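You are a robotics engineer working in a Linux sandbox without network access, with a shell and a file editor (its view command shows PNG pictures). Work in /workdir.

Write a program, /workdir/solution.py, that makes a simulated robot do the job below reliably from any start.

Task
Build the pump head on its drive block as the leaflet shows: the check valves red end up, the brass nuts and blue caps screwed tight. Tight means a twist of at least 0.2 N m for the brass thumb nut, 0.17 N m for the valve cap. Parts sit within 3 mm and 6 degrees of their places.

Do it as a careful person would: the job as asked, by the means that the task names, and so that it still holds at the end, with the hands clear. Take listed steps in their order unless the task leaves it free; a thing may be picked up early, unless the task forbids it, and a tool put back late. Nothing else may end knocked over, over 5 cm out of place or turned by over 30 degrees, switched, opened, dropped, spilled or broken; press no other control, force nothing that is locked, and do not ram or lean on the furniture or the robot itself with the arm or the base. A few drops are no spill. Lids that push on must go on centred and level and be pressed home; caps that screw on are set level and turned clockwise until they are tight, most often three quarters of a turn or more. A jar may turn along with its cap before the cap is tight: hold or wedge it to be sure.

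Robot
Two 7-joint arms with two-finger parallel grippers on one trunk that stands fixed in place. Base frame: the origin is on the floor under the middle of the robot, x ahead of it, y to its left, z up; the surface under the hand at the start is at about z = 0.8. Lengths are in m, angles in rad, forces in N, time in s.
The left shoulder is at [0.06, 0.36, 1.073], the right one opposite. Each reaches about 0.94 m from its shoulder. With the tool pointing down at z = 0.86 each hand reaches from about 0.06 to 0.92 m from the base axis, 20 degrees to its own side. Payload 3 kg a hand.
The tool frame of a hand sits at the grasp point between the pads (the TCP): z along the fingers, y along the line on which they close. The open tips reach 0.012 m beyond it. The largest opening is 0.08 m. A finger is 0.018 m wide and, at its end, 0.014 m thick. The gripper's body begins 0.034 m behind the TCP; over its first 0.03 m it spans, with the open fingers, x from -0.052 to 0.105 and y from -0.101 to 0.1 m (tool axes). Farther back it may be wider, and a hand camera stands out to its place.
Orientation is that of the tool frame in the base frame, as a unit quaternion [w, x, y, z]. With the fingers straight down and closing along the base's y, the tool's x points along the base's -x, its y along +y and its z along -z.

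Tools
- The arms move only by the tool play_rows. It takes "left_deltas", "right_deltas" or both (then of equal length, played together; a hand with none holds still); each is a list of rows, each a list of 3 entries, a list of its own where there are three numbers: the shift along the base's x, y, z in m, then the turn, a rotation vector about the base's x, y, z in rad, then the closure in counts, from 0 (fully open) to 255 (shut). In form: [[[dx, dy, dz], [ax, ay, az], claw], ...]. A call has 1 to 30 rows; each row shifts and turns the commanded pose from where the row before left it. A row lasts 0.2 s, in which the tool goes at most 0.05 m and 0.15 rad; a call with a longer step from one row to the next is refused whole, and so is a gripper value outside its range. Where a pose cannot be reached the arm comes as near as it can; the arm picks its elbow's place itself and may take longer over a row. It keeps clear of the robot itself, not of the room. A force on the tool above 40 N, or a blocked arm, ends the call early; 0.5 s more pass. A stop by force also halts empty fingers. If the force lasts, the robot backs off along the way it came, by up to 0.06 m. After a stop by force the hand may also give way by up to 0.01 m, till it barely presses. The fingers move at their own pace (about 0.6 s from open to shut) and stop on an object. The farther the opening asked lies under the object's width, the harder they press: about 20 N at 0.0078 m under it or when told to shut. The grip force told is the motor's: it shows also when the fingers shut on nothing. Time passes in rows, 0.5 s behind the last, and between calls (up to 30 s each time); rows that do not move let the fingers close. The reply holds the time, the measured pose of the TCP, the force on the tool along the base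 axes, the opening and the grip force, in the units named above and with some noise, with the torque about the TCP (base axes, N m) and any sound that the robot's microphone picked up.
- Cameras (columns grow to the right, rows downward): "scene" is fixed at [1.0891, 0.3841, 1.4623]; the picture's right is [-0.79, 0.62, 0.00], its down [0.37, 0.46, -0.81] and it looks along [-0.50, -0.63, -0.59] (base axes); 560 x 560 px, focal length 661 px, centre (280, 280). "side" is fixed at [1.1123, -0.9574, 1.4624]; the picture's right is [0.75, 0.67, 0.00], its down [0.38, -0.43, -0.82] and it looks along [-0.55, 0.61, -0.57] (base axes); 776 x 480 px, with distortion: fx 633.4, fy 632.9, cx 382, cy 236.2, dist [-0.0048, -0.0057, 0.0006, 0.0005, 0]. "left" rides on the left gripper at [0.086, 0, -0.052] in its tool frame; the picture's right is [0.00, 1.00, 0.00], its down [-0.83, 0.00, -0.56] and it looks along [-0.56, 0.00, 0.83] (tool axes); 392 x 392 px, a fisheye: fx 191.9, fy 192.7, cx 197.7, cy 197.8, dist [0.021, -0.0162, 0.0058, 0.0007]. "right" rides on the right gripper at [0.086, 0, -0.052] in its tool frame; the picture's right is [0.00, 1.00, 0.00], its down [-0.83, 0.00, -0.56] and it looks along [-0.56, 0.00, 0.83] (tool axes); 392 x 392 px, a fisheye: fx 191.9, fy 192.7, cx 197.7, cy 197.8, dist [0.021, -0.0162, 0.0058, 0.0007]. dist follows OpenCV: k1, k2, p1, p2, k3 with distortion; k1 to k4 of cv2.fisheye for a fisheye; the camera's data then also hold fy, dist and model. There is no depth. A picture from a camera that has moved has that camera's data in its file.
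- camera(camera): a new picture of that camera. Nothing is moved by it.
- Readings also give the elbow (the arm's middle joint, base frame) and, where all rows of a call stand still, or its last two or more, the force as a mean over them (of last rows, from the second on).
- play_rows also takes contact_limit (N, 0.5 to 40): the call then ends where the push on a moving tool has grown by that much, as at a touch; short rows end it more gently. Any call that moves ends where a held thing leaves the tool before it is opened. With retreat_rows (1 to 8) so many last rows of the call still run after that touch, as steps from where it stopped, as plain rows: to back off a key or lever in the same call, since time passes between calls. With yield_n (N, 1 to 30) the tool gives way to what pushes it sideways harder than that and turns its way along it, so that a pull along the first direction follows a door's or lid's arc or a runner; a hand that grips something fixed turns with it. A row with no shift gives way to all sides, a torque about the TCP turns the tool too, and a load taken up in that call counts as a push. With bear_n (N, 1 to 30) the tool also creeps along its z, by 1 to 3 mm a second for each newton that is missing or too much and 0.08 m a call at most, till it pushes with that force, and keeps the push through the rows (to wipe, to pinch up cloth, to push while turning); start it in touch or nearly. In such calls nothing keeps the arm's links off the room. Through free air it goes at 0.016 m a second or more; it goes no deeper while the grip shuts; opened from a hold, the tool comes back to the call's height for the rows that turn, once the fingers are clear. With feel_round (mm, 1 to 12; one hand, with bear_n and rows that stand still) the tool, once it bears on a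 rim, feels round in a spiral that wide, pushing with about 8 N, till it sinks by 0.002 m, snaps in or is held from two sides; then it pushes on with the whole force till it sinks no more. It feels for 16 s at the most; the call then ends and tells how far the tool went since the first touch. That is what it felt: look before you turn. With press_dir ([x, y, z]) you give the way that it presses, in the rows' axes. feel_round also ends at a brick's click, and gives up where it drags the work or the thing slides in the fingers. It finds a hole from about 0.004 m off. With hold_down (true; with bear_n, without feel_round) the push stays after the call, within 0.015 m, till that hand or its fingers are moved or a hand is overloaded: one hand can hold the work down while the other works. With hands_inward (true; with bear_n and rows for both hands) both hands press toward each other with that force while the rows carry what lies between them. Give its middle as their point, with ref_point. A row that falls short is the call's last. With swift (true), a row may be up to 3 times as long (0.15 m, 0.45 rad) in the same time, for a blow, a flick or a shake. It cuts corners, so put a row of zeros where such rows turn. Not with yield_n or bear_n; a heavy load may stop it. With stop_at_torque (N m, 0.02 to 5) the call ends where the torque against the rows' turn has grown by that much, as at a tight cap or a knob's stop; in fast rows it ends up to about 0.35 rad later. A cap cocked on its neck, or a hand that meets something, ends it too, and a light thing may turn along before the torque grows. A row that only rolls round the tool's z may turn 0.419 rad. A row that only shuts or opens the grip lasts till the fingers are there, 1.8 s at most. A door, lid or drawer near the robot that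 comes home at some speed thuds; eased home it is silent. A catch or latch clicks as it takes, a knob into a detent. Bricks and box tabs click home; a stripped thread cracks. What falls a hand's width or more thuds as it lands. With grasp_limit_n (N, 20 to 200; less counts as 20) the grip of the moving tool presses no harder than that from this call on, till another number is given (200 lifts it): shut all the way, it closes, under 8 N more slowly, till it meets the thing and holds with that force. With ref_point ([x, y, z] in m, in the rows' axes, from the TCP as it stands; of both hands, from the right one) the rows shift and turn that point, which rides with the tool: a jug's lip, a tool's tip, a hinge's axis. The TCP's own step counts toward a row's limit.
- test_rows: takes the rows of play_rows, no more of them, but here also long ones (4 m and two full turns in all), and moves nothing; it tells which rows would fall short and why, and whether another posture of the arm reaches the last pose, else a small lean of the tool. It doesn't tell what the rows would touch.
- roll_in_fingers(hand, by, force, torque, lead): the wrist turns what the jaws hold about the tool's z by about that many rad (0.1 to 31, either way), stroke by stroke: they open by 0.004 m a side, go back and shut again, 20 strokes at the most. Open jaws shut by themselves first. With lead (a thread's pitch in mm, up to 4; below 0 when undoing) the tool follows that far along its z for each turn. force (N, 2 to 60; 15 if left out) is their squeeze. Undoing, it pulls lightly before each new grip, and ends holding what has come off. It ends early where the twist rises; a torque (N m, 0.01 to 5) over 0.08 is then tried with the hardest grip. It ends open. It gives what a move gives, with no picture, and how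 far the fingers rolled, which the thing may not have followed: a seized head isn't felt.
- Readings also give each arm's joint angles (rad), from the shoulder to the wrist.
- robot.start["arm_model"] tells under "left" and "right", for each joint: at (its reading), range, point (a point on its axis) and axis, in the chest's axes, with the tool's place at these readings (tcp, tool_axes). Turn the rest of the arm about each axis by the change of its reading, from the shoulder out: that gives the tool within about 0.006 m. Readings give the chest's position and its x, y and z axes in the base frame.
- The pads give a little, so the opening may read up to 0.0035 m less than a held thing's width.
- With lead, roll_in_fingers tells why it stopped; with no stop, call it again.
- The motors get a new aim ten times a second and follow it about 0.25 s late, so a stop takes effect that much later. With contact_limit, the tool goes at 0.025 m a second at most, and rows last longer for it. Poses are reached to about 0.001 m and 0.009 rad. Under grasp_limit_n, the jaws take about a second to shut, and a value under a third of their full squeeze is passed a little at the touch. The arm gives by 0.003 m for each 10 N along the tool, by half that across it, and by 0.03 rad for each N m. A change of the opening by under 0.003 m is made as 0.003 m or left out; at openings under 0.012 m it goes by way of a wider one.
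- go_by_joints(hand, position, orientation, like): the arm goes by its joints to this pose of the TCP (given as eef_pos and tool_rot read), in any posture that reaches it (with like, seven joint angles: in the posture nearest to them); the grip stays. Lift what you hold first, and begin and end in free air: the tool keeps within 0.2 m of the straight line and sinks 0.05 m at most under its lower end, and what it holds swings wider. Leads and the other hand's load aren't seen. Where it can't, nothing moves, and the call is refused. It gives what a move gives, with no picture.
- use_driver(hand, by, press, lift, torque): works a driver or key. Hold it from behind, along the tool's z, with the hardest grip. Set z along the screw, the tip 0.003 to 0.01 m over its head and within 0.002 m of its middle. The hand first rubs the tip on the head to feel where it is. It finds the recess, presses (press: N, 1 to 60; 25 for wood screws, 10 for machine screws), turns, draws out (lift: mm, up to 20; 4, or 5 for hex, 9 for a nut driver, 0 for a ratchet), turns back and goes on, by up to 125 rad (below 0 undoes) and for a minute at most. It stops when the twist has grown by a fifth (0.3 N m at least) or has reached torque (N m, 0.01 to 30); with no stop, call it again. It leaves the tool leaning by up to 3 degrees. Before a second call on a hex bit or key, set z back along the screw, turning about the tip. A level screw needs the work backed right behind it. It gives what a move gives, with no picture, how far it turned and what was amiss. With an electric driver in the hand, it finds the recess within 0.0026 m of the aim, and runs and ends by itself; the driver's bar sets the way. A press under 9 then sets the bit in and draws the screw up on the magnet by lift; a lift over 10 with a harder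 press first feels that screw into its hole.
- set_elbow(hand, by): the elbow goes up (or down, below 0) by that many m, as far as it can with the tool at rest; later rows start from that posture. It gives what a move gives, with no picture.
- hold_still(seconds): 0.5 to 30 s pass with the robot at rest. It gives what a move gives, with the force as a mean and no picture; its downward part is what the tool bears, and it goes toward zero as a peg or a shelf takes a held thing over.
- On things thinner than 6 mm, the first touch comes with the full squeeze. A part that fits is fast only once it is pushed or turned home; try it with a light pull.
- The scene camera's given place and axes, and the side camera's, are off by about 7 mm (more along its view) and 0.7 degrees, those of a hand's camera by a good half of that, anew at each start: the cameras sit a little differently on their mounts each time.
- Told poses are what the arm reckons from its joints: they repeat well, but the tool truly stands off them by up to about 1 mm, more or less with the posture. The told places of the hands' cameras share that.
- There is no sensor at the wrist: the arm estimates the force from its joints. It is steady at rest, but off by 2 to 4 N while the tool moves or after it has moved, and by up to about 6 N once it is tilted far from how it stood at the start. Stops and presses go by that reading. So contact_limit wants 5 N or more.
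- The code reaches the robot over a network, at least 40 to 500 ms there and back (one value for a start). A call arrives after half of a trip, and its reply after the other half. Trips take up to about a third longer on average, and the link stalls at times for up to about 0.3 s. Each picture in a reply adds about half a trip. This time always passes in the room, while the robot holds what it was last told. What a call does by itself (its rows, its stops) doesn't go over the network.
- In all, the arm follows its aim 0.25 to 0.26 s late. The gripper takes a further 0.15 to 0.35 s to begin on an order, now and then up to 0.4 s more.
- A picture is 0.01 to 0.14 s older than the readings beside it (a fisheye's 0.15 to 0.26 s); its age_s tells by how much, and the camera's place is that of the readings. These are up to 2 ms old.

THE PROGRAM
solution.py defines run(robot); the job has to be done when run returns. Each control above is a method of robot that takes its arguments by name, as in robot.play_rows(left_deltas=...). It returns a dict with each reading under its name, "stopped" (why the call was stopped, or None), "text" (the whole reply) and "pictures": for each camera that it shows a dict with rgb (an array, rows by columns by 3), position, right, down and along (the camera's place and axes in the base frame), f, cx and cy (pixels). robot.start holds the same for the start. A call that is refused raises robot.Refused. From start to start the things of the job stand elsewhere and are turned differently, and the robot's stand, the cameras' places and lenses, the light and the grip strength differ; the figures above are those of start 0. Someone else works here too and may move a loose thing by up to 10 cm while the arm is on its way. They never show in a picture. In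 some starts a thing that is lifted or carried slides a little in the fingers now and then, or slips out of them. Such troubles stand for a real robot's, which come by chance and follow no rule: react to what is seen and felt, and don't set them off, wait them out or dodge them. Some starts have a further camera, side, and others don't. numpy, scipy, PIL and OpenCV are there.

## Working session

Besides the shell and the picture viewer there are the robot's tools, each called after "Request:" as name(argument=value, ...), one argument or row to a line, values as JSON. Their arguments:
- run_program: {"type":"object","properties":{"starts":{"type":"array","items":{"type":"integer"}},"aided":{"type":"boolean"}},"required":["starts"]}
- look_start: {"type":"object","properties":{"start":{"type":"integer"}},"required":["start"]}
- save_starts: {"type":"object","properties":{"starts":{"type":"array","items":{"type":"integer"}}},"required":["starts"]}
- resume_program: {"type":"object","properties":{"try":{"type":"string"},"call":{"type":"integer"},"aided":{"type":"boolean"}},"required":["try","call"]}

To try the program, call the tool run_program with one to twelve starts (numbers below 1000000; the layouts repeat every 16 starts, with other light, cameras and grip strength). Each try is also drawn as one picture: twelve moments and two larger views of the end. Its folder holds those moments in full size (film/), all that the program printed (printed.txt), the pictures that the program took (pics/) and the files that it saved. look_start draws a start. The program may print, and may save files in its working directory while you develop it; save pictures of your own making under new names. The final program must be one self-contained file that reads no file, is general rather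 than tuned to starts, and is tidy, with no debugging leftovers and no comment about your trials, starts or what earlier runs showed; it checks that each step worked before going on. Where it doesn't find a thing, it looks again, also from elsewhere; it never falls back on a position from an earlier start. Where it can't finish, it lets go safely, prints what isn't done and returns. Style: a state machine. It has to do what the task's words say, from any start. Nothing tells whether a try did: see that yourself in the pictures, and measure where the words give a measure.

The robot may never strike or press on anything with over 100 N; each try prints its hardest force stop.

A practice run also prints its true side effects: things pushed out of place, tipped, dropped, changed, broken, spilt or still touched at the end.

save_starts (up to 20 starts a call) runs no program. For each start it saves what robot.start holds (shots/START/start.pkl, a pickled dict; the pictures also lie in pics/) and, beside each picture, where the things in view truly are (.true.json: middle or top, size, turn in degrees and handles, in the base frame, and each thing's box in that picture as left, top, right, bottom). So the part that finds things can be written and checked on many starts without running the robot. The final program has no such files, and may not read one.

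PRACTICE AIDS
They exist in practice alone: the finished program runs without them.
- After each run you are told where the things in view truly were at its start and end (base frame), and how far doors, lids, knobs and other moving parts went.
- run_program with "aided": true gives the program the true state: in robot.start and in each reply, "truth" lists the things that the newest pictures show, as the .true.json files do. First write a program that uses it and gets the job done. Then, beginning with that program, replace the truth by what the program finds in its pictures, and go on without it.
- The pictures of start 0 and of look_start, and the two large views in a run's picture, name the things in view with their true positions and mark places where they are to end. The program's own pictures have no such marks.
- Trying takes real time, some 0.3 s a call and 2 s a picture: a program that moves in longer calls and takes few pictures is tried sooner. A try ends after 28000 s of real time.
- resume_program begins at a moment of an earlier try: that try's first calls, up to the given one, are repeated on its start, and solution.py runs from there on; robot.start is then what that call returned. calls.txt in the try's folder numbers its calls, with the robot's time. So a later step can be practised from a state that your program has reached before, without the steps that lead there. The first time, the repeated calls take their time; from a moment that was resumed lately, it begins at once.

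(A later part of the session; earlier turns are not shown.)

```bash
cd /workdir; sed -n 200,700p src/60_job.py
```

```text
        room = 0.07 if tilt == 0 and abs(way.stance[4]) < 0.6 else 0.12
        free = itertools.islice(free_spots(Thing(shape, way.pose), self.builder, cloud, room), 400)
        poses = (pose @ upright(0, 0, 0, turn) for pose in free for turn in itertools.islice(
            placings(arm, Thing(shape, pose), hold, cloud, grasp.width + PLAY, 0.07, grasp.stance[3], 0.008), 1))
        spots = (Spot(pose, stance_of(pose @ inverse(hold))) for pose in itertools.islice(poses, 150))
        handy = (spot for spot in spots
                 if not self.has_failed(spot.stance) and self.is_handy(Thing(shape, spot.pose), cloud))
        return next((spot for spot in itertools.islice(handy, 0, 40, 4)
                     if next(arm.clear_ways(grasp.stance, spot.stance, cloud, 12), None)), None)

    def plan_shift(self, tilt, care, manner):
        """Looks for a grasp and a spot with which to lay the part down at a tilt.  Tells if it found them."""
        cloud = self.scene.cloud()
        options = [grasp for arm in self.arms for grasp in itertools.islice(
            self.grasps_to_lay(arm, self.part, cloud, tilt, care, manner), 4)]
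        for self.grasp in sorted(options, key=lambda g: g.cost + 0.3 * (g.arm is not self.builder)):
            self.spot = self.find_spot(self.grasp, tilt, care)
            if self.spot:
                return True
        return False

    # States: finding the things

    def survey(self):
        """Looks over the bench from high up, for the block and the leaflet."""
        self.arm, self.survey_views = None, []
        for arm in self.arms:
            arm.rise(arm.lifted(arm.stance, HIGH)[2] - arm.stance[2])
            self.park(arm)
        shift = 0.05 * heading(2.4 * self.tries) * bool(self.tries)
        for arm in self.arms:
            self.use(arm)
            side = math.copysign(1, arm.shoulder[1])
            for x, y, yaw in HIGH_LOOKS:
                stance = stance_with_eye(shift + (x, side * y, 0), side * yaw, 0.3)
                if arm.try_travel(raised(stance, HIGH - stance[2]), NOTHING):
                    self.survey_views.append(arm.look())
        self.scene.find_landmarks(self.survey_views)
        return self.calibrate

    def calibrate(self):
        """Looks at the block from all round with each camera."""
        block = self.scene.block
        self.survey_views = []
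        for arm in reversed(self.arms):
            self.use(arm)
            top = apply(block.pose, (0, 0, 0.05))
            outward = bearing(arm.shoulder, top)
            views = [view for yaw, *wish in BLOCK_LOOKS for view in self.look_at(top, outward + yaw, *wish)]
            if len(views) < 3 or not self.scene.calibrate(block, views):
                raise Trouble(f"the {arm.side} camera does not agree with the drive block")
            self.survey_views += views
        self.builder = self.nearest_arm(block.middle)
        return self.sweep

    def sweep(self):
        """Looks over the whole bench from lower down, and takes stock of the parts."""
        views, self.survey_views = self.survey_views, []
        shift = 0.05 * heading(2.4 * self.tries) * bool(self.tries)
        for arm in sorted(self.arms, key=lambda arm: arm is not self.arm):
            self.use(arm)
            arm.open_wide(self.scene.cloud())
            for x, y in LOW_LOOKS:
                views += self.look_at(shift + (x, math.copysign(y, arm.shoulder[1]), BENCH))
        if self.tries > MOST_TRIES / 2:
            self.scene.illusions.clear()
        self.scene.check_stock(views, WORK_AREA)
        self.scene.take_stock(views, WORK_AREA)
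        if self.scene.missing() and self.tries < 2:
            self.tries += 1
            return self.sweep
        return self.choose

    def search(self):
        """Looks around the place where something went astray."""
        centre = np.append(self.lost_at[:2], BENCH)
        if not self.arm.held:
            if norm(centre - self.arm.shoulder) > 0.9:
                self.use(self.nearest_arm(centre))
            self.arm.open_wide(self.scene.cloud())
        views = self.look_at(centre, distance=0.2)
        for angle in np.arange(4) * math.pi / 2 + 0.8 * self.tries:
            views += self.look_at(centre + 0.08 * heading(angle), distance=0.2)
        self.scene.check_stock(views, around(centre, 0.12))
        self.scene.take_stock(views, around(centre, 0.2))
        return self.choose

    def examine(self):
        """Looks from all round at a part that may have fallen, to be sure of it and of how it lies."""
        part = self.part
        self.use(self.nearest_arm(part.middle))
        self.arm.open_wide(self.scene.cloud())
        views = [view for yaw in yaw_of(part.pose) + ALL_ROUND[::6]
                 for view in self.look_at(part.middle, yaw, 0.0, 0.55, 0.16)]
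        self.scene.forget(part)
        known = list(self.scene.things)
        self.scene.take_stock(views, around(part.middle, 0.03 + part.shape.radius))
        found = [thing for thing in self.scene.others(*known) if thing.shape is part.shape]
        for thing in found:
            thing.doubtful = norm(thing.middle - part.middle) > 0.03
        if all(thing.doubtful for thing in found):
            self.scene.illusions.append(part)
            self.tries += 1
        if found:
            return self.choose
        return self.search if self.lost_at is not None and len(self.scene.illusions) % 3 else self.sweep

    # States: fetching a part

    def choose(self):
        """Goes on with the present step, or takes up the next."""
        if not self.steps:
            return self.return_leaflet if self.leaflet_offset() > 0.02 else self.finish
        if self.arm.held:
            return self.carry
        if self.part and self.part.fitted:
            return self.inspect
        self.fitting, self.x = self.steps[0]
        for self.part in self.loose_parts():
            if self.part.doubtful:
                return self.examine
        if self.loose_parts():
            return self.plan
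        print(f"no {self.fitting.shape.name} is known")
        self.scene.astray.add(self.fitting.shape)
        self.tries += 3
        return self.sweep

    def loose_parts(self):
        """The parts of the present kind that are yet to be fitted, the handiest first."""
        loose = [thing for thing in self.scene.all_of(self.fitting.shape) if not thing.fitted]
        return sorted(loose, key=lambda thing: norm(thing.middle - self.scene.block.middle))

    def plan(self):
        """Finds a grasp from which a part can be fitted, else one to stand it up or bring it nearer."""
        cloud, self.spot = self.scene.cloud(), None
        for self.part in self.loose_parts():
            self.grasp = self.direct_grasp(self.part, cloud, PLUMB if self.fitting.pitch else NEAR_PLUMB, 0.004)
            if self.grasp:
                return self.approach
        for self.part in self.loose_parts():
            if any(self.plan_shift(tilt, care, manner)
                   for manner in (ROOMY, SNUG) for tilt in no_worse(self.part) for care in (0.4, 1.0)):
                return self.approach
            tilt = min(no_worse(self.part), key=lambda tilt: abs(tilt - self.part.tilt))
            if self.part.tilt > 0.1 and self.plan_shift(tilt, 1.0, SKEW):
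                return self.approach
        in_the_way = norm(self.scene.leaflet.middle - self.builder.shoulder) < 0.55
        return self.move_leaflet if in_the_way and self.leaflet_offset() < ASIDE / 2 else self.drag

    def approach(self):
        """Goes over the part and measures it from close by."""
        self.use(self.grasp.arm)
        self.arm.open_wide(self.scene.cloud())
        part, before = self.part, self.part.pose
        with self.trying(self.grasp.stance):
            views = self.views_about(raised(self.grasp.stance, 0.055))
        if not self.scene.measure(part, views):
            return self.lose(part)
        self.grasp = self.grasp._replace(
            stance=stance_of(part.pose @ inverse(before) @ pose_of(self.grasp.stance)))
        return self.pick

    def pick(self):
        """Grips the part and lifts it."""
        arm, part, (_, _, stance, hold, _, opening, _) = self.arm, self.part, self.grasp
        with self.trying(stance):
            arm.open_to(opening)
            arm.glide(arm.line_to(raised(stance, 0.04)))
            unloaded = arm.push
            if arm.feel_toward(stance, 0.005) > 0.004:
                raise Trouble(f"something is in the way of the {part.shape.name}")
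            arm.settle(stance)
            if arm.push > unloaded + 6:
                arm.rise(0.002)
            view = arm.look()
            note("between", part, view)
            if support(part, [view], self.scene.others(), if_hidden=1.0) < 0.08:
                raise Trouble(f"the {part.shape.name} is not between the fingers")
            arm.open_to(0)
            if not self.has_width():
                raise Trouble(f"the fingers did not shut on the {part.shape.name}")
        miss = apply(inverse(pose_of(stance)), arm.pose[:3, 3])
        self.origin = Spot(part.pose, stance)
        arm.take(part, nudged(hold, -miss * [1, 0, 1]))
        arm.rise(0.025)
        arm.hold[1, 3] = self.check_hold(arm.look())[1, 3]
        return self.carry if self.spot is None else self.set_down

    def set_down(self):
        """Puts the part down on its free spot of the bench, feeling for the touch."""
        arm, part, (pose, stance) = self.arm, self.part, self.spot
        with self.trying(stance):
            arm.travel(raised(stance, 0.02), self.scene.cloud())
        opening = min(arm.opening + PLAY, FULL_OPENING)
        arm.feel_toward(over_floor(raised(stance, -0.1), opening), 0.002, 6)
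        arm.release(opening)
        part.pose = pose
        if abs(stance[5]) > 0.3:
            arm.glide(arm.line_to(backed(arm.stance, 0.04), 0.005))
        arm.rise(0.05)
        self.tries += 1
        if abs(stance[5]) > 0.3:
            self.lost_at = part.middle
            return self.search
        return self.plan

    def drag(self):
        """Draws a part that no hand can grip toward the robot, under the finger tips."""
        part = self.part
        if part.shape not in (PLATE, HEAD) and part.tilt < 1:
            raise Trouble(f"no hand can get at the {part.shape.name}")
        self.use(self.nearest_arm(part.middle))
        arm = self.arm
        arm.open_wide(self.scene.cloud())
        cloud = self.scene.cloud(part)
        views = self.views_about(raised(drag_way(arm, part, cloud)[0], 0.06))
        if not self.scene.measure(part, views):
            return self.lose(part)
        first, *way = drag_way(arm, part, cloud)
        arm.open_to(0)
        arm.travel(raised(first, 0.015), self.scene.cloud())
        arm.press(12)
        sunk = arm.stance[2] - first[2]
        note("drag", first, way[-1], sunk, arm.push)
        arm.play([raised(stance, sunk) for stance in way for _ in range(2)])
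        note("dragged", arm.push)
        arm.rise(0.04)
        part.pose = nudged(part.pose, (way[-1] - first)[:3])
        self.lost_at = part.middle
        self.tries += 2
        return self.search

    # States: making way for the elbow

    def leaflet_offset(self):
        if self.leaflet_home is None:
            return 0.0
        return norm((self.scene.leaflet.pose - self.leaflet_home)[:2, 3])

    def locate_leaflet(self):
        leaflet = self.scene.leaflet
        inward = -math.copysign(1, leaflet.middle[1])
        views = [view for x, y, z in ((0.08, 0.2, -0.1), (0.08, 0.05, -0.1), (0.0, 0.2, 0.0))
                 for view in self.look_at(leaflet.middle + (x, inward * y, z), distance=0.33)]
        note("views", views)
        leaflet.pose = find_leaflet(views, around(leaflet.middle, 0.35)).pose

    def slide_leaflet(self, offset):
        """Pinches the leaflet's inner edge, and slides it along the bench to an offset from home."""
        leaflet = self.scene.leaflet
        self.use(self.nearest_arm(leaflet.middle))
        arm = self.arm
        arm.open_wide(self.scene.cloud())
        self.locate_leaflet()
        if self.leaflet_home is None:
            self.leaflet_home = leaflet.pose
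        first, *way = leaflet_way(arm, leaflet, self.leaflet_home, offset, self.scene.cloud(leaflet))
        arm.open_to(PINCH_OPENING)
        arm.travel(backed(first, 0.05), self.scene.cloud())
        if arm.feel_toward(first, 0.005) < 0.004:
            arm.open_to(0)
            hold = inverse(arm.pose) @ leaflet.pose
            note("pinch", first, arm.opening, arm.reading("force"))
            stop = arm.play(way, contact_limit=14)
            note("slid", stop, arm.opening, arm.reading("force"))
            leaflet.pose = arm.pose @ hold
            arm.open_to(PINCH_OPENING)
        arm.glide(arm.line_to(backed(arm.stance, 0.05), 0.01))
        self.locate_leaflet()
        note("leaflet at", leaflet, self.leaflet_offset())

    def move_leaflet(self):
        """Slides the leaflet aside, for the elbow can't stretch over it."""
        self.slide_leaflet(ASIDE)
        self.tries += 1
        return self.plan

    def return_leaflet(self):
        """Slides the leaflet back to where it stood."""
        self.slide_leaflet(0.0)
        self.tries += 2
        return self.choose

    # States: fitting a part

    def carry(self):
        """Brings the part over its place, and measures the place from there."""
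        self.turn = next(self.ways_to_fit(self.arm.hold, 0.0), None)
        if self.turn is None:
            raise Trouble("the hand has no room at the block")
        height = max(OVERHEAD, self.fitting.entry + 0.022)
        views = self.views_about(self.holding_at(self.place_at(height, self.turn)))
        return self.insert if self.measure_place(views) else self.lose(self.scene.block)

    def measure_place(self, views):
        """Refines the block's pose, and finds where the part's base lies within its play."""
        if not self.scene.measure(self.scene.block, views):
            return False
        base, self.offset = self.scene.all_of(self.fitting.base)[0], np.zeros(3)
        if base.fitted:
            merit, found = try_guess(base.shape, base.pose, views, self.scene.others(base), ON_BLOCK)
            place = self.place_at(self.fitting.seat)[:3, 3]
            shift = (apply(found.pose @ inverse(base.pose), place) - place) * [1, 1, 0]
            note("offset", merit, shift)
            if merit > SEEN:
                self.offset = unit(shift) * min(norm(shift), BASE_PLAY)
        return True

    def insert(self):
        """Lowers the part onto its place; where it catches on a rim, it feels for the hole."""
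        arm, fitting = self.arm, self.fitting
        over, home = (self.holding_at(self.place_at(height, self.turn))
                      for height in (fitting.entry + 0.004, fitting.stop))
        if arm.feel_toward(over, 0.005) > 0.004:
            raise Trouble("something is in the way over the block")
        arm.settle(over)
        hold = arm.hold
        view = self.look()
        note("over", self.scene.block, view)
        if arm.hold is not hold:
            self.tries += 1
            return self.carry
        arm.feel_toward(home, 0.003)
        note("insert", self.foot_height(), arm.push)
        for attempt in range(4):
            if self.foot_height() < fitting.stop + (0.0007 if fitting.pitch and not attempt else 0.0018):
                self.gaps = []
                return self.let_go
            arm.feel_round()
            note("felt", self.foot_height(), arm.push)
        raise Trouble(f"the {self.part.shape.name} does not go in")

    def let_go(self):
        """Leaves the part on its place; a threaded one gets a first turn, so that it takes hold."""
        arm, fitting, part = self.arm, self.fitting, self.part
        if fitting.pitch:
            low, _ = self.sector(arm.stance, 0.0)
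            arm.roll_by(np.clip(arm.turn_to(low), -1.2, 0))
        arm.release(fitting.width + 0.009)
        self.facing = arm.stance[3]
        part.pose, part.fitted = self.place_at(fitting.stop, self.turn), True
        part.fast = not fitting.pitch and part.shape is not LINK
        return self.inspect

    def inspect(self):
        """Checks by sight how the part sits at its place, and whether it has to go further down."""
        self.use(self.builder)
        arm, fitting, part = self.arm, self.fitting, self.part
        arm.rise(0.03)
        arm.open_wide(self.scene.cloud())
        over = self.place_at(fitting.seat + fitting.grip + 0.05)[:3, 3]
        views = self.views_about(stance_at(over, self.facing))
        if not self.measure_place(views):
            return self.lose(self.scene.block)
        seat = self.place_at(fitting.seat, self.turn)
        merit, found = ranked(
            try_guess(part.shape, nudged(seat, by * UP), views, self.scene.others(part), SEATED, 5.0)
            for by in np.linspace(0, max(fitting.stop - fitting.seat, 0.004), 3))[0]
        *aside, proud = (found.pose - seat)[:3, 3]
        note("seated", merit, (found.pose - seat)[:3, 3], views)
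        if merit < SEEN or norm(aside) > 0.003 or proud < -0.002:
            part.fitted = False
            return self.lose(part)
        if (proud > 0.002 or not part.fast) and len(self.gaps) < MOST_ROUNDS:
            part.pose = nudged(seat, proud * UP)
            return self.screw if fitting.pitch else self.push_home
        if proud > 0.003:
            raise Trouble(f"the {part.shape.name} does not go down to its seat")
        part.pose = nudged(seat, -self.offset)
        self.steps.pop(0)
        self.part, self.failures, self.tries = None, [], 0
        return self.choose

    def sector(self, stance, sink):
        cloud = self.scene.cloud(self.part)
        return clear_sector(self.arm, stance, sink, cloud, self.fitting.width + SNUG_PLAY)

    def screw(self):
        """Turns the part down its thread, stroke by stroke, and on against its seat."""
        arm, fitting, part = self.arm, self.fitting, self.part
        seated = self.place_at(fitting.seat + fitting.grip)[:3, 3]
        proud = max(0.0, self.foot_height() - fitting.seat)
        to_turn = math.tau * (proud / fitting.pitch + 0.7)
        low, high = self.sector(stance_at(seated + proud * UP, arm.stance[3]), proud)
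        note("sector", low, high, seated, proud)
        if high - low < 0.4:
            raise Trouble(f"the hand has no room to turn the {part.shape.name}")
        while to_turn > 0:
            arm.open_to(fitting.width + SNUG_PLAY)
            arm.roll_to(stance_at(seated + proud * UP, high))
            arm.open_to(0)
            if abs(arm.opening - fitting.width) > 0.0035:
                raise Trouble(f"the {part.shape.name} is not on its thread")
            angle = min(high - low, max(to_turn, 0.5))
            sink = min(proud, fitting.pitch * angle / math.tau)
            arm.roll_by(-angle, -sink)
            proud, to_turn = proud - sink, to_turn - angle
            note("stroke", arm.push)
        arm.open_to(fitting.width + SNUG_PLAY)
        return self.tighten

    def bear_on_top(self, yaw, force):
        """Presses the finger tips on the part's top.  Returns the gap that is left to its seat."""
        arm, fitting = self.arm, self.fitting
        seated = self.place_at(fitting.seat + fitting.top + TIPS)[:3, 3]
        over = stance_at(seated + (fitting.stop - fitting.seat + 0.003) * UP, yaw)
        arm.rise(max(0.0, over[2] - arm.stance[2]))
        arm.roll_to(raised(over, arm.stance[2] - over[2]))
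        arm.open_to(fitting.tips)
        arm.settle(over)
        arm.press(force)
        gap = arm.pose[2, 3] - seated[2]
        if gap < -0.0025:
            raise Trouble(f"the {self.part.shape.name} is not felt where it should be")
        self.part.pose = self.place_at(fitting.seat + gap, self.turn)
        return gap

    def tighten(self):
        """Twists the part under the finger tips, which pass on more than the pads do.

        It is tight when it takes the twist, and a whole round has brought it no lower.
        """
        arm, fitting = self.arm, self.fitting
        low, high = self.sector(arm.stance, 0.0)
        end = max(low, high - 1.2)
        self.gaps.append(self.bear_on_top(high, 26))
        felt = arm.roll_by(arm.turn_to(end), step=0.07, stop_at_torque=fitting.twist + 0.03)
        note("twist", self.gaps[-1], arm.push, felt)
        if felt:
            self.bear_on_top(high, 26)
            arm.roll_by(arm.turn_to(end), step=0.07)
        note("twisted", arm.push)
        arm.rise(0.02)
        earlier, latest = [math.inf, *self.gaps][-2:]
        self.part.fast = felt and latest < 0.0015 and earlier - latest < 0.0003
        return self.inspect if self.part.fast or len(self.gaps) % 3 == 0 else self.screw

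    def push_home(self):
        """Presses the part onto its seat."""
        self.gaps.append(self.bear_on_top(self.arm.stance[3], 32))
        note("push", self.gaps[-1], self.arm.push)
        self.part.fast = self.gaps[-1] < 0.0015
        return self.inspect

    # States: trouble, and the end

    def recover(self):
        """Gets the hand clear after a setback, puts down what it holds, and looks again."""
        for arm in self.arms:
            arm.aim = arm.pose
        if self.builder is None:
            return self.survey
        arm = self.arm
        if arm.held and arm.grips:
            if not self.has_width():
                # It may hang by its very top.
                top = arm.held.cloud()[:, 2].max() - apply(arm.pose, PAD * UP)[2]
                arm.hold = nudged(arm.hold, -top * arm.pose[2, :3])
            grasp = Grasp(0.0, arm, arm.stance, arm.hold, arm.opening, arm.opening + SNUG_PLAY, False)
            spots = (self.find_spot(grasp, tilt) for tilt in no_worse(arm.held))
            self.spot = next(filter(None, spots), self.origin)
            return self.set_down
        self.back_off()
        if self.part is None:
            return self.sweep
        self.lost_at = self.part.middle
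        return self.search

    def back_off(self):
        """Lets go of what the fingers grip, and lifts the hand."""
        arm = self.arm
        if arm.held:
            self.scene.forget(arm.held)
            arm.give_up()
        if arm.grips:
            arm.open_to(arm.opening + 0.009)
        arm.rise(arm.lifted(arm.stance, min(arm.stance[2] + 0.05, HIGH))[2] - arm.stance[2])

    def finish(self):
        """Takes the hands away, and tells what is not done."""
        arm = self.arm = self.arm or self.arms[0]
        try:
            if arm.held and arm.grips:
                arm.feel_toward(raised(arm.stance, BENCH - arm.lowest_point(arm.stance)))
            self.back_off()
            self.park(arm)
        except (Trouble, self.robot.Refused) as trouble:
            print(f"finish: {trouble}")
        for fitting, _ in self.steps:
            print(f"not done: a {fitting.shape.name} is not fitted")
        for thing in self.scene.things:
            if thing.fitted and not thing.fast:
                print(f"not done: a {thing.shape.name} was not felt to be fast")
        if not self.steps:
            print("all parts are fitted")


def run(robot):
    Job(robot).run()
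```

```bash
cd /workdir; cat dev/lg.py dev/tr.py dev/v1.py dev/rec.py dev/build.sh dev/ed.py; ls runs/033_start67; cat runs/033_start67/printed.txt | head -60
```

```text
"""compact log: lg.py RUN [a b] [-v]"""
import sys,re
v='-v' in sys.argv; A=[a for a in sys.argv[1:] if a!='-v']
L=open(f'/workdir/runs/{A[0]}/log.txt').read().splitlines(); a,b=(int(A[1]),int(A[2])) if len(A)>1 else (0,99999)
state=''
for l in L:
    w=l.split()
    if len(w)<2 or not w[0].isdigit(): continue
    if w[1].isupper(): state=w[1]
    if not a<=int(w[0])<=b: continue
    if w[1]=='measure' and state in('SEARCH','SWEEP') and not v: continue
    if w[1] in('hold','slide','between','over','stroke','sector','offset','felt','twisted','calibrate','leaflet') and not v: continue
    if len(A)==1 and w[1]!='!!' and w[1]!='DROPPING': continue
    l=re.sub(r'(\.\d\d\d)\d+',r'\1',l); l=re.sub(r'\s+',' ',l).replace('[ ','[').replace(' ]',']').replace('0.','.')
    for n in('brass thumb ','check ','valve c','link ','piston s','pump ','wash ','drive '): l=l.replace(n,{'valve c':'c','piston s':'s'}.get(n,''))
    if w[1]=='stock': l=re.sub(r'(\[(?:\.\d+\[[^\]]*\] ){3})(?:\.\d+\[[^\]]*\] ?)*',r'\1',l)
    print(l.strip()[:170])
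import pickle,sys,numpy as np
C=pickle.load(open(f'/workdir/runs/{sys.argv[1]}/calls.pkl','rb')); last=None; a,b=(int(sys.argv[3]),int(sys.argv[4])) if len(sys.argv)>3 else (0,99999)
for i,c in enumerate(C):
    for t in c['reply'].get('truth') or []:
        if t['name']==sys.argv[2] and a<=i<=b:
            p=np.round(t['centre']+[t['yaw'],t['tilt']],3)
            if last is None or np.abs(p-last)[:3].max()>.002: print(i,c['tag'],c['reply'].get('time_s'),p); last=p
import sys; sys.path.insert(0,'/workdir/dev')
from data import *
ims=[]
for a in sys.argv[1:]:
    run,idx=a.split(':'); R=records('/workdir/runs/'+run)
    for i in map(int,idx.split(',')):
        im=cv2.resize(bgr(view_of(R[i])),None,fx=1.25,fy=1.25); cv2.putText(im,f'{run[4:]} {i}',(5,15),0,.5,(0,255,255),1); ims.append(im)
while len(ims)%3: ims.append(ims[0]*0)
cv2.imwrite('/workdir/v/a.png',np.vstack([np.hstack(ims[i:i+3]) for i in range(0,len(ims),3)]))


import pickle, traceback, time as _time
np.set_printoptions(precision=4, suppress=True, linewidth=160)
REC, CALLS, LOG = [], [], []
_look, _call = Arm.look, Arm.call
def _rec_call(self, control, **arguments):
    reply = _call(self, control, **arguments)
    CALLS.append(dict(side=self.side, control=control, args=arguments, aim=self.aim.copy(), pose=self.pose,
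                      held=(self.held.shape.name, self.hold.copy()) if self.held else None,
                      reply={k: v for k, v in reply.items() if k not in ('pictures',)}, tag=getattr(Arm, 'tag', '')))
    if control == 'camera':
        picture = dict(reply["pictures"][self.side])
        picture['rgb'] = cv2.imencode('.png', np.ascontiguousarray(picture['rgb']), [cv2.IMWRITE_PNG_COMPRESSION, 1])[1]
        REC.append(dict(side=self.side, picture=picture, tool=self.pose, opening=self.opening, tag=getattr(Arm, 'tag', ''),
                    truth=reply.get('truth'), mount=self.mount.error.copy(), time=self.readings['time_s'], call=len(CALLS),
                    held=(self.held.shape.name, self.hold.copy()) if self.held else None,
                    q=self.reading('joint angles'), elbow=self.reading('elbow')))
    return reply
def _rec_look(self, *a, **k):
    view = _look(self, *a, **k); view.index = len(REC) - 1
    return view
Arm.look, Arm.call = _rec_look, _rec_call
def save_rec():
    for i in range(0, len(REC), 80): pickle.dump(REC[i:i + 80], open(f'rec{i // 80}.pkl', 'wb'))
    pickle.dump((STOCKS, PLANS), open('moments.pkl', 'wb')); pickle.dump(CALLS, open('calls.pkl', 'wb')); open('log.txt', 'w').write('\n'.join(LOG) + '\n')

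SHAPES = {'pump drive block': BLOCK, 'wash plate': PLATE, 'pump head': HEAD, 'piston': PISTON, 'piston seal': SEAL, 'check valve': VALVE,
          'link capillary': LINK, 'brass thumb nut': NUT, 'valve cap': CAP, 'leaflet': LEAFLET, 'piston holder': PISTON_HOLDER, 'check valve holder': VALVE_HOLDER}
def true_things(lists):
    out = {}
    for L in lists:
        for t in L or []:
            if t['name'] in SHAPES:
                out[(t['name'], round(t['centre'][0], 2), round(t['centre'][1], 2))] = Thing(SHAPES[t['name']], upright(*t['centre'][:2], t['foot_top_z'][0], math.radians(t['yaw'])))
    return list(out.values())

def _truth_of(thing):
    T = [t for t in (CALLS[-1]['reply'].get('truth') or [] if CALLS else []) if SHAPES.get(t['name']) is thing.shape]
    if not T: return ''
    t = min(T, key=lambda t: norm(np.subtract(t['centre'], thing.middle)))
    return f"<true {((np.subtract(t['centre'], thing.middle)) * 1e3).round(1)} z{t['foot_top_z'][0]} yaw{t['yaw']:.0f} tilt{t['tilt']}>"
def _fmt(x):
    if isinstance(x, Thing): return f"{x.shape.name}@{x.pose[:3, 3]}/{math.degrees(yaw_of(x.pose)):.1f}"
    if isinstance(x, Shape): return x.name
    if isinstance(x, View): return f"#{x.index}"
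    if isinstance(x, Find): return f"{x.merit:.2f}{x.thing.middle[:2].round(3)}"
    if isinstance(x, list): return '[' + ' '.join(map(_fmt, x[:6])) + ']'
    if isinstance(x, float): return f'{x:.4f}'
    return str(x)
JOB = [None]
def log(*a): LOG.append(f"{len(CALLS):4d} " + ' '.join(map(_fmt, a)))
def note(kind, *a):
    j = JOB[0]
    if kind == 'error':
        if isinstance(a[0], TimeoutError): raise a[0]
        if not isinstance(a[0], (Trouble, j.robot.Refused)): print('BUG', traceback.format_exc()[-900:])
    elif kind == 'measure':
        thing, found, merit, views = a
        log('  measure', thing.shape, ((found.pose - thing.pose)[:3, 3] * 1e3).round(1), f'merit {merit:.2f}', views[-4:], _truth_of(found))
    elif kind == 'hold':
        kept, views = a
        log('  hold', ((kept.pose - j.arm.hold)[:3, 3] * 1e3).round(2), f'sup {support(kept, views):.2f}', f'w {j.arm.opening}', views, _truth_of(j.part))
    elif kind == 'slide':
        merit, slid, kept, views = a
        log('    slide', f'{merit:.2f}', ((slid.middle - kept.middle) * 1e3).round(1), np.degrees(turn_between(kept.pose, slid.pose)).round(1))
    elif kind in ('between', 'over'):
        log('  ' + kind, f'sup {support(a[0], [a[1]], j.scene.things):.2f}', a[1], _truth_of(a[0]))
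    elif kind == 'calibrate':
        log('  calibrate', *a, [(m.error * 1e3).round(1) for m in {v.mount for v in a[2]}], _truth_of(a[1]))
    else: log('  ' + kind, *a, _truth_of(j.part) if j.part else '')
_print = print
def print(*a, **k): log('!!', *a); _print(len(CALLS), *a, **k)
def _wrap(name):
    f = getattr(Job, name)
    def g(self):
        Arm.tag = name; JOB[0] = self
        extra = ''
        if name in ('approach', 'set_down') and self.grasp: extra = f"{self.grasp.arm.side} {self.grasp.stance.round(3)} spot {None if self.spot is None else (self.spot.pose[:3, 3].round(3), round(Thing(self.part.shape, self.spot.pose).tilt, 2), self.spot.stance.round(2))}"
        log(name.upper(), f"t{self.arms[0].readings['time_s']:.0f}", self.part or '', extra)
        return f(self)
    g.__name__ = name; setattr(Job, name, g)
for _n in STATES if 'STATES' in globals() else [n for n in 'survey calibrate sweep search examine plan approach pick set_down drag carry insert screw tighten let_go push_home inspect recover finish move_leaflet return_leaflet review stand_up'.split() if hasattr(Job, n)]: _wrap(_n)
STOCKS = []
_take = Scene.take_stock
def _rec_take(self, views, area):
    STOCKS.append(dict(call=len(CALLS), tag=Arm.tag, views=[v.index for v in views], area=area, astray=[s.name for s in self.astray],
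                       things=[(t.shape.name, t.pose.copy(), t.fitted, t.held, t.doubtful) for t in self.things]))
    return _take(self, views, area)
Scene.take_stock = _rec_take
PLANS = []
_plan = Job.plan
def plan(self):
    PLANS.append(dict(call=len(CALLS), steps=len(self.steps), fitting=self.fitting.shape.name, x=self.x, builder=self.builder.side, readings={k: v for k, v in self.arms[0].readings.items() if k not in ('pictures', 'truth')},
                      things=[(t.shape.name, t.pose.copy(), t.fitted, t.held, t.doubtful) for t in self.scene.things]))
    return _plan(self)
Job.plan = plan
_run = run
def run(robot):
    try:
        _run(robot)
    finally:
        save_rec()
#!/bin/bash
# usage: build.sh [extra files...]  -> solution.py
cd /workdir; cat src/[0-9]*.py > dev/lib.py; cat dev/lib.py "$@" > solution.py; python3 -m py_compile solution.py
def sub(path, old, new):
    s=open(path).read(); assert s.count(old)==1,(path,s.count(old),old[:60]); open(path,'w').write(s.replace(old,new))
def between(path, start, end, new):
    s=open(path).read(); a=s.index(start); b=s.index(end,a) if end else len(s); open(path,'w').write(s[:a]+new+s[b:])
H,SH,VW,FI,SC,AR,PL,J=['/workdir/src/'+n+'.py' for n in '00_head 10_shapes 20_view 30_find 35_scene 40_arm 50_plan 60_job'.split()]
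calls.pkl
calls.txt
film
film.png
log.txt
moments.pkl
pics
printed.txt
rec0.pkl
rec1.pkl
rec2.pkl
rec3.pkl
rec4.pkl
rec5.pkl
solution.py
347 pick: the piston seal is not between the fingers
425 carry: the pump head has left the fingers
474 the pump head is not where it was
785 the brass thumb nut has slid in the fingers
1006 set_down: the check valve has left the fingers
1492 the link capillary is not where it was
1542 the link capillary is not where it was
1658 the link capillary is not where it was
1669 no link capillary is known
1714 drag: the link capillary cannot be drawn nearer
1725 drag: the link capillary cannot be drawn nearer
1736 drag: the link capillary cannot be drawn nearer
1747 drag: the link capillary cannot be drawn nearer
1758 drag: the link capillary cannot be drawn nearer
1769 drag: the link capillary cannot be drawn nearer
1780 drag: the link capillary cannot be drawn nearer
1791 drag: the link capillary cannot be drawn nearer
1802 drag: the link capillary cannot be drawn nearer
1813 drag: the link capillary cannot be drawn nearer
1824 drag: the link capillary cannot be drawn nearer
1835 drag: the link capillary cannot be drawn nearer
1846 drag: the link capillary cannot be drawn nearer
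1857 drag: the link capillary cannot be drawn nearer
1868 drag: the link capillary cannot be drawn nearer
1879 drag: the link capillary cannot be drawn nearer
1883 not done: a link capillary is not fitted
```

```bash
cd /workdir; timeout 100 python dev/lg.py 033_start67 | tail -150 | cut -c1-220
```

```text
347 !! pick: the seal is not between the fingers
425 !! carry: the head has left the fingers
474 !! the head is not where it was
785 !! the nut has slid in the fingers
1006 !! set_down: the valve has left the fingers
1492 !! the capillary is not where it was
1542 !! the capillary is not where it was
1658 !! the capillary is not where it was
1669 !! no capillary is known
1714 !! drag: the capillary cannot be drawn nearer
1725 !! drag: the capillary cannot be drawn nearer
1736 !! drag: the capillary cannot be drawn nearer
1747 !! drag: the capillary cannot be drawn nearer
1758 !! drag: the capillary cannot be drawn nearer
1769 !! drag: the capillary cannot be drawn nearer
1780 !! drag: the capillary cannot be drawn nearer
1791 !! drag: the capillary cannot be drawn nearer
1802 !! drag: the capillary cannot be drawn nearer
1813 !! drag: the capillary cannot be drawn nearer
1824 !! drag: the capillary cannot be drawn nearer
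1835 !! drag: the capillary cannot be drawn nearer
1846 !! drag: the capillary cannot be drawn nearer
1857 !! drag: the capillary cannot be drawn nearer
1868 !! drag: the capillary cannot be drawn nearer
1879 !! drag: the capillary cannot be drawn nearer
1883 !! not done: a capillary is not fitted
```

```bash
cd /workdir; timeout 100 python dev/lg.py 033_start67 1430 1715 -v | cut -c1-200
```

```text
1435 measure capillary [.4 .3 -.4] merit .66 [#286 #287 #288] <true [.2 .5 .] z.8 yaw5 tilt0>
1435 PICK t2289 capillary@[.671 .140 .8]/4.7
1443 between sup .34 #289 <true [.2 .5 -.4] z.8 yaw5 tilt0>
1446 hold [-.16 .01 -.19] sup .34 w .011 [#290] <true [.3 .5 .] z.825 yaw5 tilt0>
1446 slide .39 [1. .1 -2.] [. -3.2 -.]
1446 SET_DOWN t2301 capillary@[.671 .140 .825]/4.8 right [.647 .138 .825 -2.536 -. .] spot (array([.66, .12, .8]), .0, array([.66, .1 , .82, -.96, -. , .]))
1452 PLAN t2316 capillary@[.66 .12 .8]/94.8
1452 APPROACH t2316 capillary@[.66 .12 .8]/94.8 right [.66 .12 .825 3.225 . .] spot None
1460 measure capillary [-.8 .3 -.1] merit .69 [#291 #292 #293] <true [.8 .7 -.3] z.8 yaw95 tilt0>
1460 PICK t2327 capillary@[.659 .120 .8]/95.1
1465 between sup .58 #294 <true [.8 .7 -.4] z.8 yaw95 tilt0>
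1468 hold [-.4 .08 -.38] sup .56 w .062 [#295] <true [.9 .4 .6] z.825 yaw95 tilt0>
1468 slide .60 [.2 . .] [. -3.6 -.]
1468 CARRY t2337 capillary@[.659 .120 .825]/95.2
1470 hold [-.48 .01 -.36] sup .69 w .062 [#296] <true [.3 .7 -.] z.952 yaw107 tilt0>
1470 slide .70 [-.1 -. .] [-. -.3 .]
1472 hold [-.45 -.01 -.33] sup .65 w .062 [#297] <true [1. .4 .1] z.951 yaw107 tilt0>
1472 slide .66 [.1 -. -.1] [-. -.8 .]
1474 hold [-.52 -.75 -.31] sup .36 w .061 [#298] <true [.6 -.1 -.9] z.95 yaw100 tilt0>
1474 slide .40 [-.6 .1 3.] [. 7. -.1]
1474 measure block [-.2 -.1 -.2] merit .78 [#296 #297 #298] <true [.9 1.1 -.3] z.8 yaw107 tilt0>
1474 offset .649 [-.000 .000 .] <true [.6 -.1 -.9] z.95 yaw100 tilt0>
1474 INSERT t2347 capillary@[.649 -.193 .951]/106.8
1479 hold [-.38 -.67 -.26] sup .33 w .061 [#299] <true [.1 -. -1.2] z.933 yaw100 tilt0>
1479 slide .41 [-.7 . 2.9] [. 7. -.1]
1479 over sup .78 #299 <true [.9 1.1 -.5] z.8 yaw107 tilt0>
1481 insert .131 8.600 <true [.9 -.4 -1.6] z.93 yaw100 tilt0>
1482 felt .127 1.100 <true [-.5 -. 1.3] z.927 yaw95 tilt23>
1482 LET_GO t2372 capillary@[.649 -.195 .927]/105.9
1483 INSPECT t2374 capillary@[.649 -.193 .927]/107.2
1492 measure block [-.3 . -.1] merit .79 [#300 #301 #302] <true [1.1 1.1 -.3] z.8 yaw107 tilt0>
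1492 offset .760 [-.000 .000 .] <true [-132.6 -22.1 -144.3] z.8 yaw56 tilt90>
1492 seated .000 [-.000 .000 .000] [#300 #301 #302] <true [-132.6 -22.1 -144.3] z.8 yaw56 tilt90>
1492 !! the capillary is not where it was
1492 SEARCH t2385 capillary@[.649 -.193 .927]/107.2
1503 measure block [.3 .2 -.1] merit .70 [#304 #305 #306 #307] <true [.7 .9 -.4] z.8 yaw107 tilt0>
1503 measure capillary [-1.7 6.3 -.] merit .15 [#304 #305 #306 #307] <true [-131. -28.4 -144.3] z.8 yaw56 tilt90>
1503 stock capillary [.61[.514 -.216] .45[.504 -.208] .35[.512 -.211] ] <true [-132.6 -22.1 -144.3] z.8 yaw56 tilt90>
1503 EXAMINE t2406 capillary@[.495 -.202 .806]/55.7
1514 stock capillary [.60[.516 -.216] .45[.504 -.208] .30[.629 -.245] ] <true [2.6 -.3 -.5] z.8 yaw56 tilt90>
1514 PLAN t2438 capillary@[.496 -.203 .806]/56.3
1514 APPROACH t2438 capillary@[.496 -.203 .806]/56.3 right [.501 -.236 .817 -.589 -.53 .] spot (array([.44, .24, .8]), .0, array([.42, .22, .82, -.59, 1.01, .]))
1520 measure capillary [-.1 .1 .4] merit .53 [#312 #313 #314] <true [1.1 -.3 -1.] z.8 yaw56 tilt90>
1520 PICK t2450 capillary@[.496 -.202 .806]/56.5
1527 between sup .43 #315 <true [1.1 -.3 -.5] z.8 yaw56 tilt90>
1530 hold [-.23 -.27 -.12] sup .60 w .011 [#316] <true [.8 -. -.1] z.826 yaw56 tilt90>
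1530 slide .62 [1.1 .7 -.8] [. .4 .]
1530 SET_DOWN t2462 capillary@[.496 -.203 .832]/56.6 right [.501 -.236 .817 -.585 -.53 .] spot (array([.44, .24, .8]), .0, array([.42, .22, .82, -.59, 1.01, .]))
1534 PLAN t2474 capillary@[.44 .24 .8]/56.3
1534 APPROACH t2474 capillary@[.44 .24 .8]/56.3 right [.44 .24 .825 -.589 . .] spot None
1542 measure capillary [-.3 .6 -.4] merit .00 [#317 #318 #319] <true [29.3 9.4 -16.9] z.8 yaw53 tilt90>
1542 !! the capillary is not where it was
1542 SEARCH t2484 capillary@[.44 .24 .8]/56.3
1552 measure capillary [. -3.2 .2] merit .00 [#321 #322 #323 #324] <true [29. 13.2 -17.6] z.8 yaw53 tilt90>
1552 stock capillary [.66[.468 .25] .48[.457 .258] .35[.465 .253] ] <true [29. 1. -17.3] z.8 yaw53 tilt90>
1552 EXAMINE t2496 capillary@[.449 .264 .806]/53.1
1565 stock capillary [.63[.469 .25] .47[.458 .259] .29[.464 .255] ] <true [.6 -. -.5] z.8 yaw53 tilt90>
1565 PLAN t2530 capillary@[.450 .264 .806]/52.4
1565 APPROACH t2530 capillary@[.450 .264 .806]/52.4 right [.471 .249 .817 -.657 -.48 .] spot (array([.44, .3 , .8]), .0, array([.45, .29, .83, 2.48, 1.06, -.]))
1577 measure capillary [-.5 -.5 .5] merit .59 [#329 #330 #331] <true [.1 .2 -1.1] z.8 yaw53 tilt90>
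1577 PICK t2555 capillary@[.450 .263 .806]/52.9
1584 between sup .41 #332 <true [.1 .2 -.5] z.8 yaw53 tilt90>
1587 hold [.14 -.09 .08] sup .50 w .061 [#333] <true [.5 .2 -.2] z.824 yaw53 tilt90>
1587 slide .50 [.6 .1 .1] [-.1 3.6 .2]
1587 SET_DOWN t2567 capillary@[.449 .263 .831]/53.0 right [.47 .249 .817 -.647 -.48 .] spot (array([.44, .3 , .8]), .0, array([.45, .29, .83, 2.48, 1.06, -.]))
1593 PLAN t2586 capillary@[.44 .3 .8]/-127.6
1593 APPROACH t2586 capillary@[.44 .3 .8]/-127.6 right [.44 .3 .825 -.657 . .] spot None
1603 measure capillary [-.2 -1.1 .1] merit .69 [#334 #335 #336] <true [.2 .1 -.4] z.8 yaw-127 tilt0>
1603 PICK t2602 capillary@[.439 .298 .8]/-127.4
1609 between sup .55 #337 <true [.2 .1 -.4] z.8 yaw-127 tilt0>
1612 hold [.09 .49 .23] sup .36 w .061 [#338] <true [.1 .1 -.1] z.824 yaw-123 tilt0>
1612 slide .44 [-.2 . 1.4] [-.3 2.4 .4]
1612 CARRY t2613 capillary@[.439 .298 .824]/-127.4
1615 hold [-.52 .09 -.39] sup .53 w .061 [#339] <true [-.4 -.7 -.9] z.952 yaw112 tilt0>
1615 slide .50 [.5 -. 2.] [-.1 .9 .2]
1617 hold [-.44 .04 -.39] sup .48 w .061 [#340] <true [.2 -.6 -.3] z.952 yaw112 tilt0>
1617 slide .49 [.3 -. 2.1] [-.1 1.7 .2]
1619 hold [-.48 .03 -.45] sup .50 w .061 [#341] <true [-.1 -.5 .] z.952 yaw112 tilt0>
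1619 slide .46 [.7 . 2.2] [-.2 -1.7 .4]
1619 measure block [-.5 -.1 -.2] merit .79 [#339 #340 #341] <true [1. 1. -.3] z.8 yaw107 tilt0>
1619 offset .666 [-.000 .000 .] <true [-.1 -.5 .] z.952 yaw112 tilt0>
1619 INSERT t2626 capillary@[.650 -.192 .952]/107.4
1625 hold [-.39 .01 -.41] sup .51 w .061 [#342] <true [.4 -.8 .1] z.933 yaw112 tilt0>
1625 slide .46 [-.6 -. 1.7] [. 9.1 .1]
1625 over sup .75 #342 <true [1. 1. -.5] z.8 yaw107 tilt0>
1626 insert .130 7.100 <true [-. -.5 -.6] z.93 yaw112 tilt0>
1627 felt .128 .600 <true [.2 -.7 1.6] z.929 yaw114 tilt2>
1627 LET_GO t2645 capillary@[.647 -.192 .928]/103.7
1628 INSPECT t2646 capillary@[.649 -.193 .927]/107.2
1636 measure block [-. -.1 -.] merit .78 [#343 #344 #345] <true [.9 1.1 -.5] z.8 yaw107 tilt0>
1636 offset .736 [-.000 .000 .] <true [-.8 -3.1 -.3] z.922 yaw115 tilt8>
1636 seated .469 [. -.001 .001] [#343 #344 #345] <true [-.8 -3.1 -.3] z.922 yaw115 tilt8>
1636 PUSH_HOME t2655 capillary@[.65 -.193 .923]/107.2
1649 push .001 3.000 <true [3. -1.1 2.] z.921 yaw114 tilt15>
1649 INSPECT t2669 capillary@[.65 -.193 .923]/107.2
1658 measure block [-.2 .1 -.2] merit .79 [#346 #347 #348] <true [1.1 .9 -.3] z.8 yaw107 tilt0>
1658 offset .743 [-.000 .000 -.] <true [299.2 145.8 -141.] z.8 yaw-164 tilt90>
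1658 seated .098 [-.001 -.000 .006] [#346 #347 #348] <true [299.2 145.8 -141.] z.8 yaw-164 tilt90>
1658 !! the capillary is not where it was
1658 SEARCH t2680 capillary@[.649 -.193 .923]/107.2
1669 measure block [.4 . .3] merit .72 [#350 #351 #352 #353] <true [.5 1. -.8] z.8 yaw107 tilt0>
1669 measure capillary [-3. 4. -.8] merit .09 [#350 #351 #352 #353] <true [302.1 141.8 -14.2] z.8 yaw-164 tilt90>
1669 stock capillary [.17[.603 -.025] .15[.602 -.071] .15[.602 -.071] ] <true [299.2 145.8 -141.] z.8 yaw-164 tilt90>
1669 !! no capillary is known
1669 SWEEP t2699 capillary@[.649 -.193 .923]/107.2
1703 measure block [-.8 .1 .] merit .71 [#366 #367 #368 #369] <true [1.1 1. -.5] z.8 yaw107 tilt0>
1703 measure piston holder [. -.1 .7] merit .81 [#366 #367 #368 #369]
1703 measure valve holder [-1.1 -.3 -.] merit .82 [#366 #367 #368 #369]
1703 stock capillary [.56[.949 -.048] .41[.952 -.061] .26[.45 -.604] ] <true [299.2 145.8 -141.] z.8 yaw-164 tilt90>
1703 EXAMINE t2781 capillary@[.955 -.070 .806]/-164.6
1714 stock capillary [.64[.948 -.049] .46[.952 -.062] .32[.947 -.054] ] <true [.2 .1 -.5] z.8 yaw-164 tilt90>
1714 PLAN t2834 capillary@[.954 -.071 .806]/-164.6
1714 DRAG t2834 capillary@[.954 -.071 .806]/-164.6
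1714 !! drag: the capillary cannot be drawn nearer
1714 RECOVER t2834 capillary@[.954 -.071 .806]/-164.6
1715 SEARCH t2840 capillary@[.954 -.071 .806]/-164.6
```

```bash
cd /workdir; timeout 100 python dev/tr.py 033_start67 "link capillary" 1400 1700
```

```text
1400 tighten 2244.5 [0.672 0.141 0.823 5.    0.   ]
1444 pick 2301.3 [0.672 0.141 0.849 5.    0.   ]
1446 set_down 2306.6 [ 0.66   0.121  0.843 95.     0.   ]
1448 set_down 2311.2 [ 0.661  0.121  0.823 95.     0.   ]
1466 pick 2336.7 [ 0.66   0.121  0.849 95.     0.   ]
1468 carry 2342.0 [  0.72   -0.213   0.975 107.      0.   ]
1470 carry 2344.5 [  0.696  -0.137   0.975 107.      0.   ]
1472 carry 2347.0 [  0.65   -0.193   0.974 100.      0.   ]
1474 insert 2349.6 [  0.651  -0.193   0.956 100.      0.   ]
1479 insert 2354.2 [  0.65   -0.194   0.953 100.      0.   ]
1482 let_go 2373.8 [ 0.538 -0.215  0.817 76.    90.   ]
1483 inspect 2375.4 [ 0.517 -0.216  0.806 56.    90.   ]
1528 pick 2461.9 [ 0.517 -0.216  0.832 56.    90.   ]
1530 set_down 2468.8 [ 0.44   0.24   0.844 56.     2.   ]
1531 set_down 2471.4 [ 0.439  0.24   0.825 56.     2.   ]
1532 set_down 2472.5 [ 0.438  0.239  0.823 56.     0.   ]
1533 set_down 2474.3 [ 0.438  0.238  0.859 55.     2.   ]
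1534 approach 2475.7 [ 0.47   0.25   0.807 53.    95.   ]
1585 pick 2566.9 [ 0.469  0.25   0.831 53.    90.   ]
1587 set_down 2571.7 [  0.447   0.223   0.954 -10.     59.   ]
1588 set_down 2574.6 [  0.417   0.203   0.955 -72.     29.   ]
1589 set_down 2579.8 [   0.44     0.3      0.843 -127.       2.   ]
1590 set_down 2582.6 [   0.44     0.3      0.823 -127.       2.   ]
1610 pick 2612.6 [   0.44     0.299    0.848 -123.       0.   ]
1612 carry 2617.3 [5.85e-01 3.30e-02 9.31e-01 1.72e+02 0.00e+00]
1613 carry 2620.9 [  0.719  -0.214   0.975 112.      0.   ]
1615 carry 2623.5 [  0.696  -0.137   0.975 112.      0.   ]
1617 carry 2626.0 [  0.65   -0.193   0.976 112.      0.   ]
1619 insert 2628.5 [  0.65   -0.193   0.957 112.      0.   ]
1622 insert 2631.4 [  0.65   -0.195   0.958 112.      0.   ]
1625 insert 2633.9 [  0.65   -0.194   0.953 112.      0.   ]
1626 insert 2644.8 [  0.647  -0.193   0.953 114.      2.   ]
1627 let_go 2646.0 [  0.649  -0.197   0.95  115.      8.   ]
1642 push_home 2663.3 [  0.651  -0.195   0.951 114.     10.   ]
1644 push_home 2665.0 [  0.652  -0.193   0.952 115.     13.   ]
1645 push_home 2666.4 [  0.653  -0.195   0.95  114.     15.   ]
1649 inspect 2670.5 [  0.65   -0.194   0.964 118.     10.   ]
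1650 inspect 2671.8 [  0.651  -0.196   0.966 118.     10.   ]
1651 inspect 2673.0 [ 8.89e-01 -4.60e-02  8.26e-01 -1.37e+02  1.38e+02]
1652 inspect 2676.1 [ 9.49e-01 -4.80e-02  8.06e-01 -1.64e+02  9.00e+01]
```

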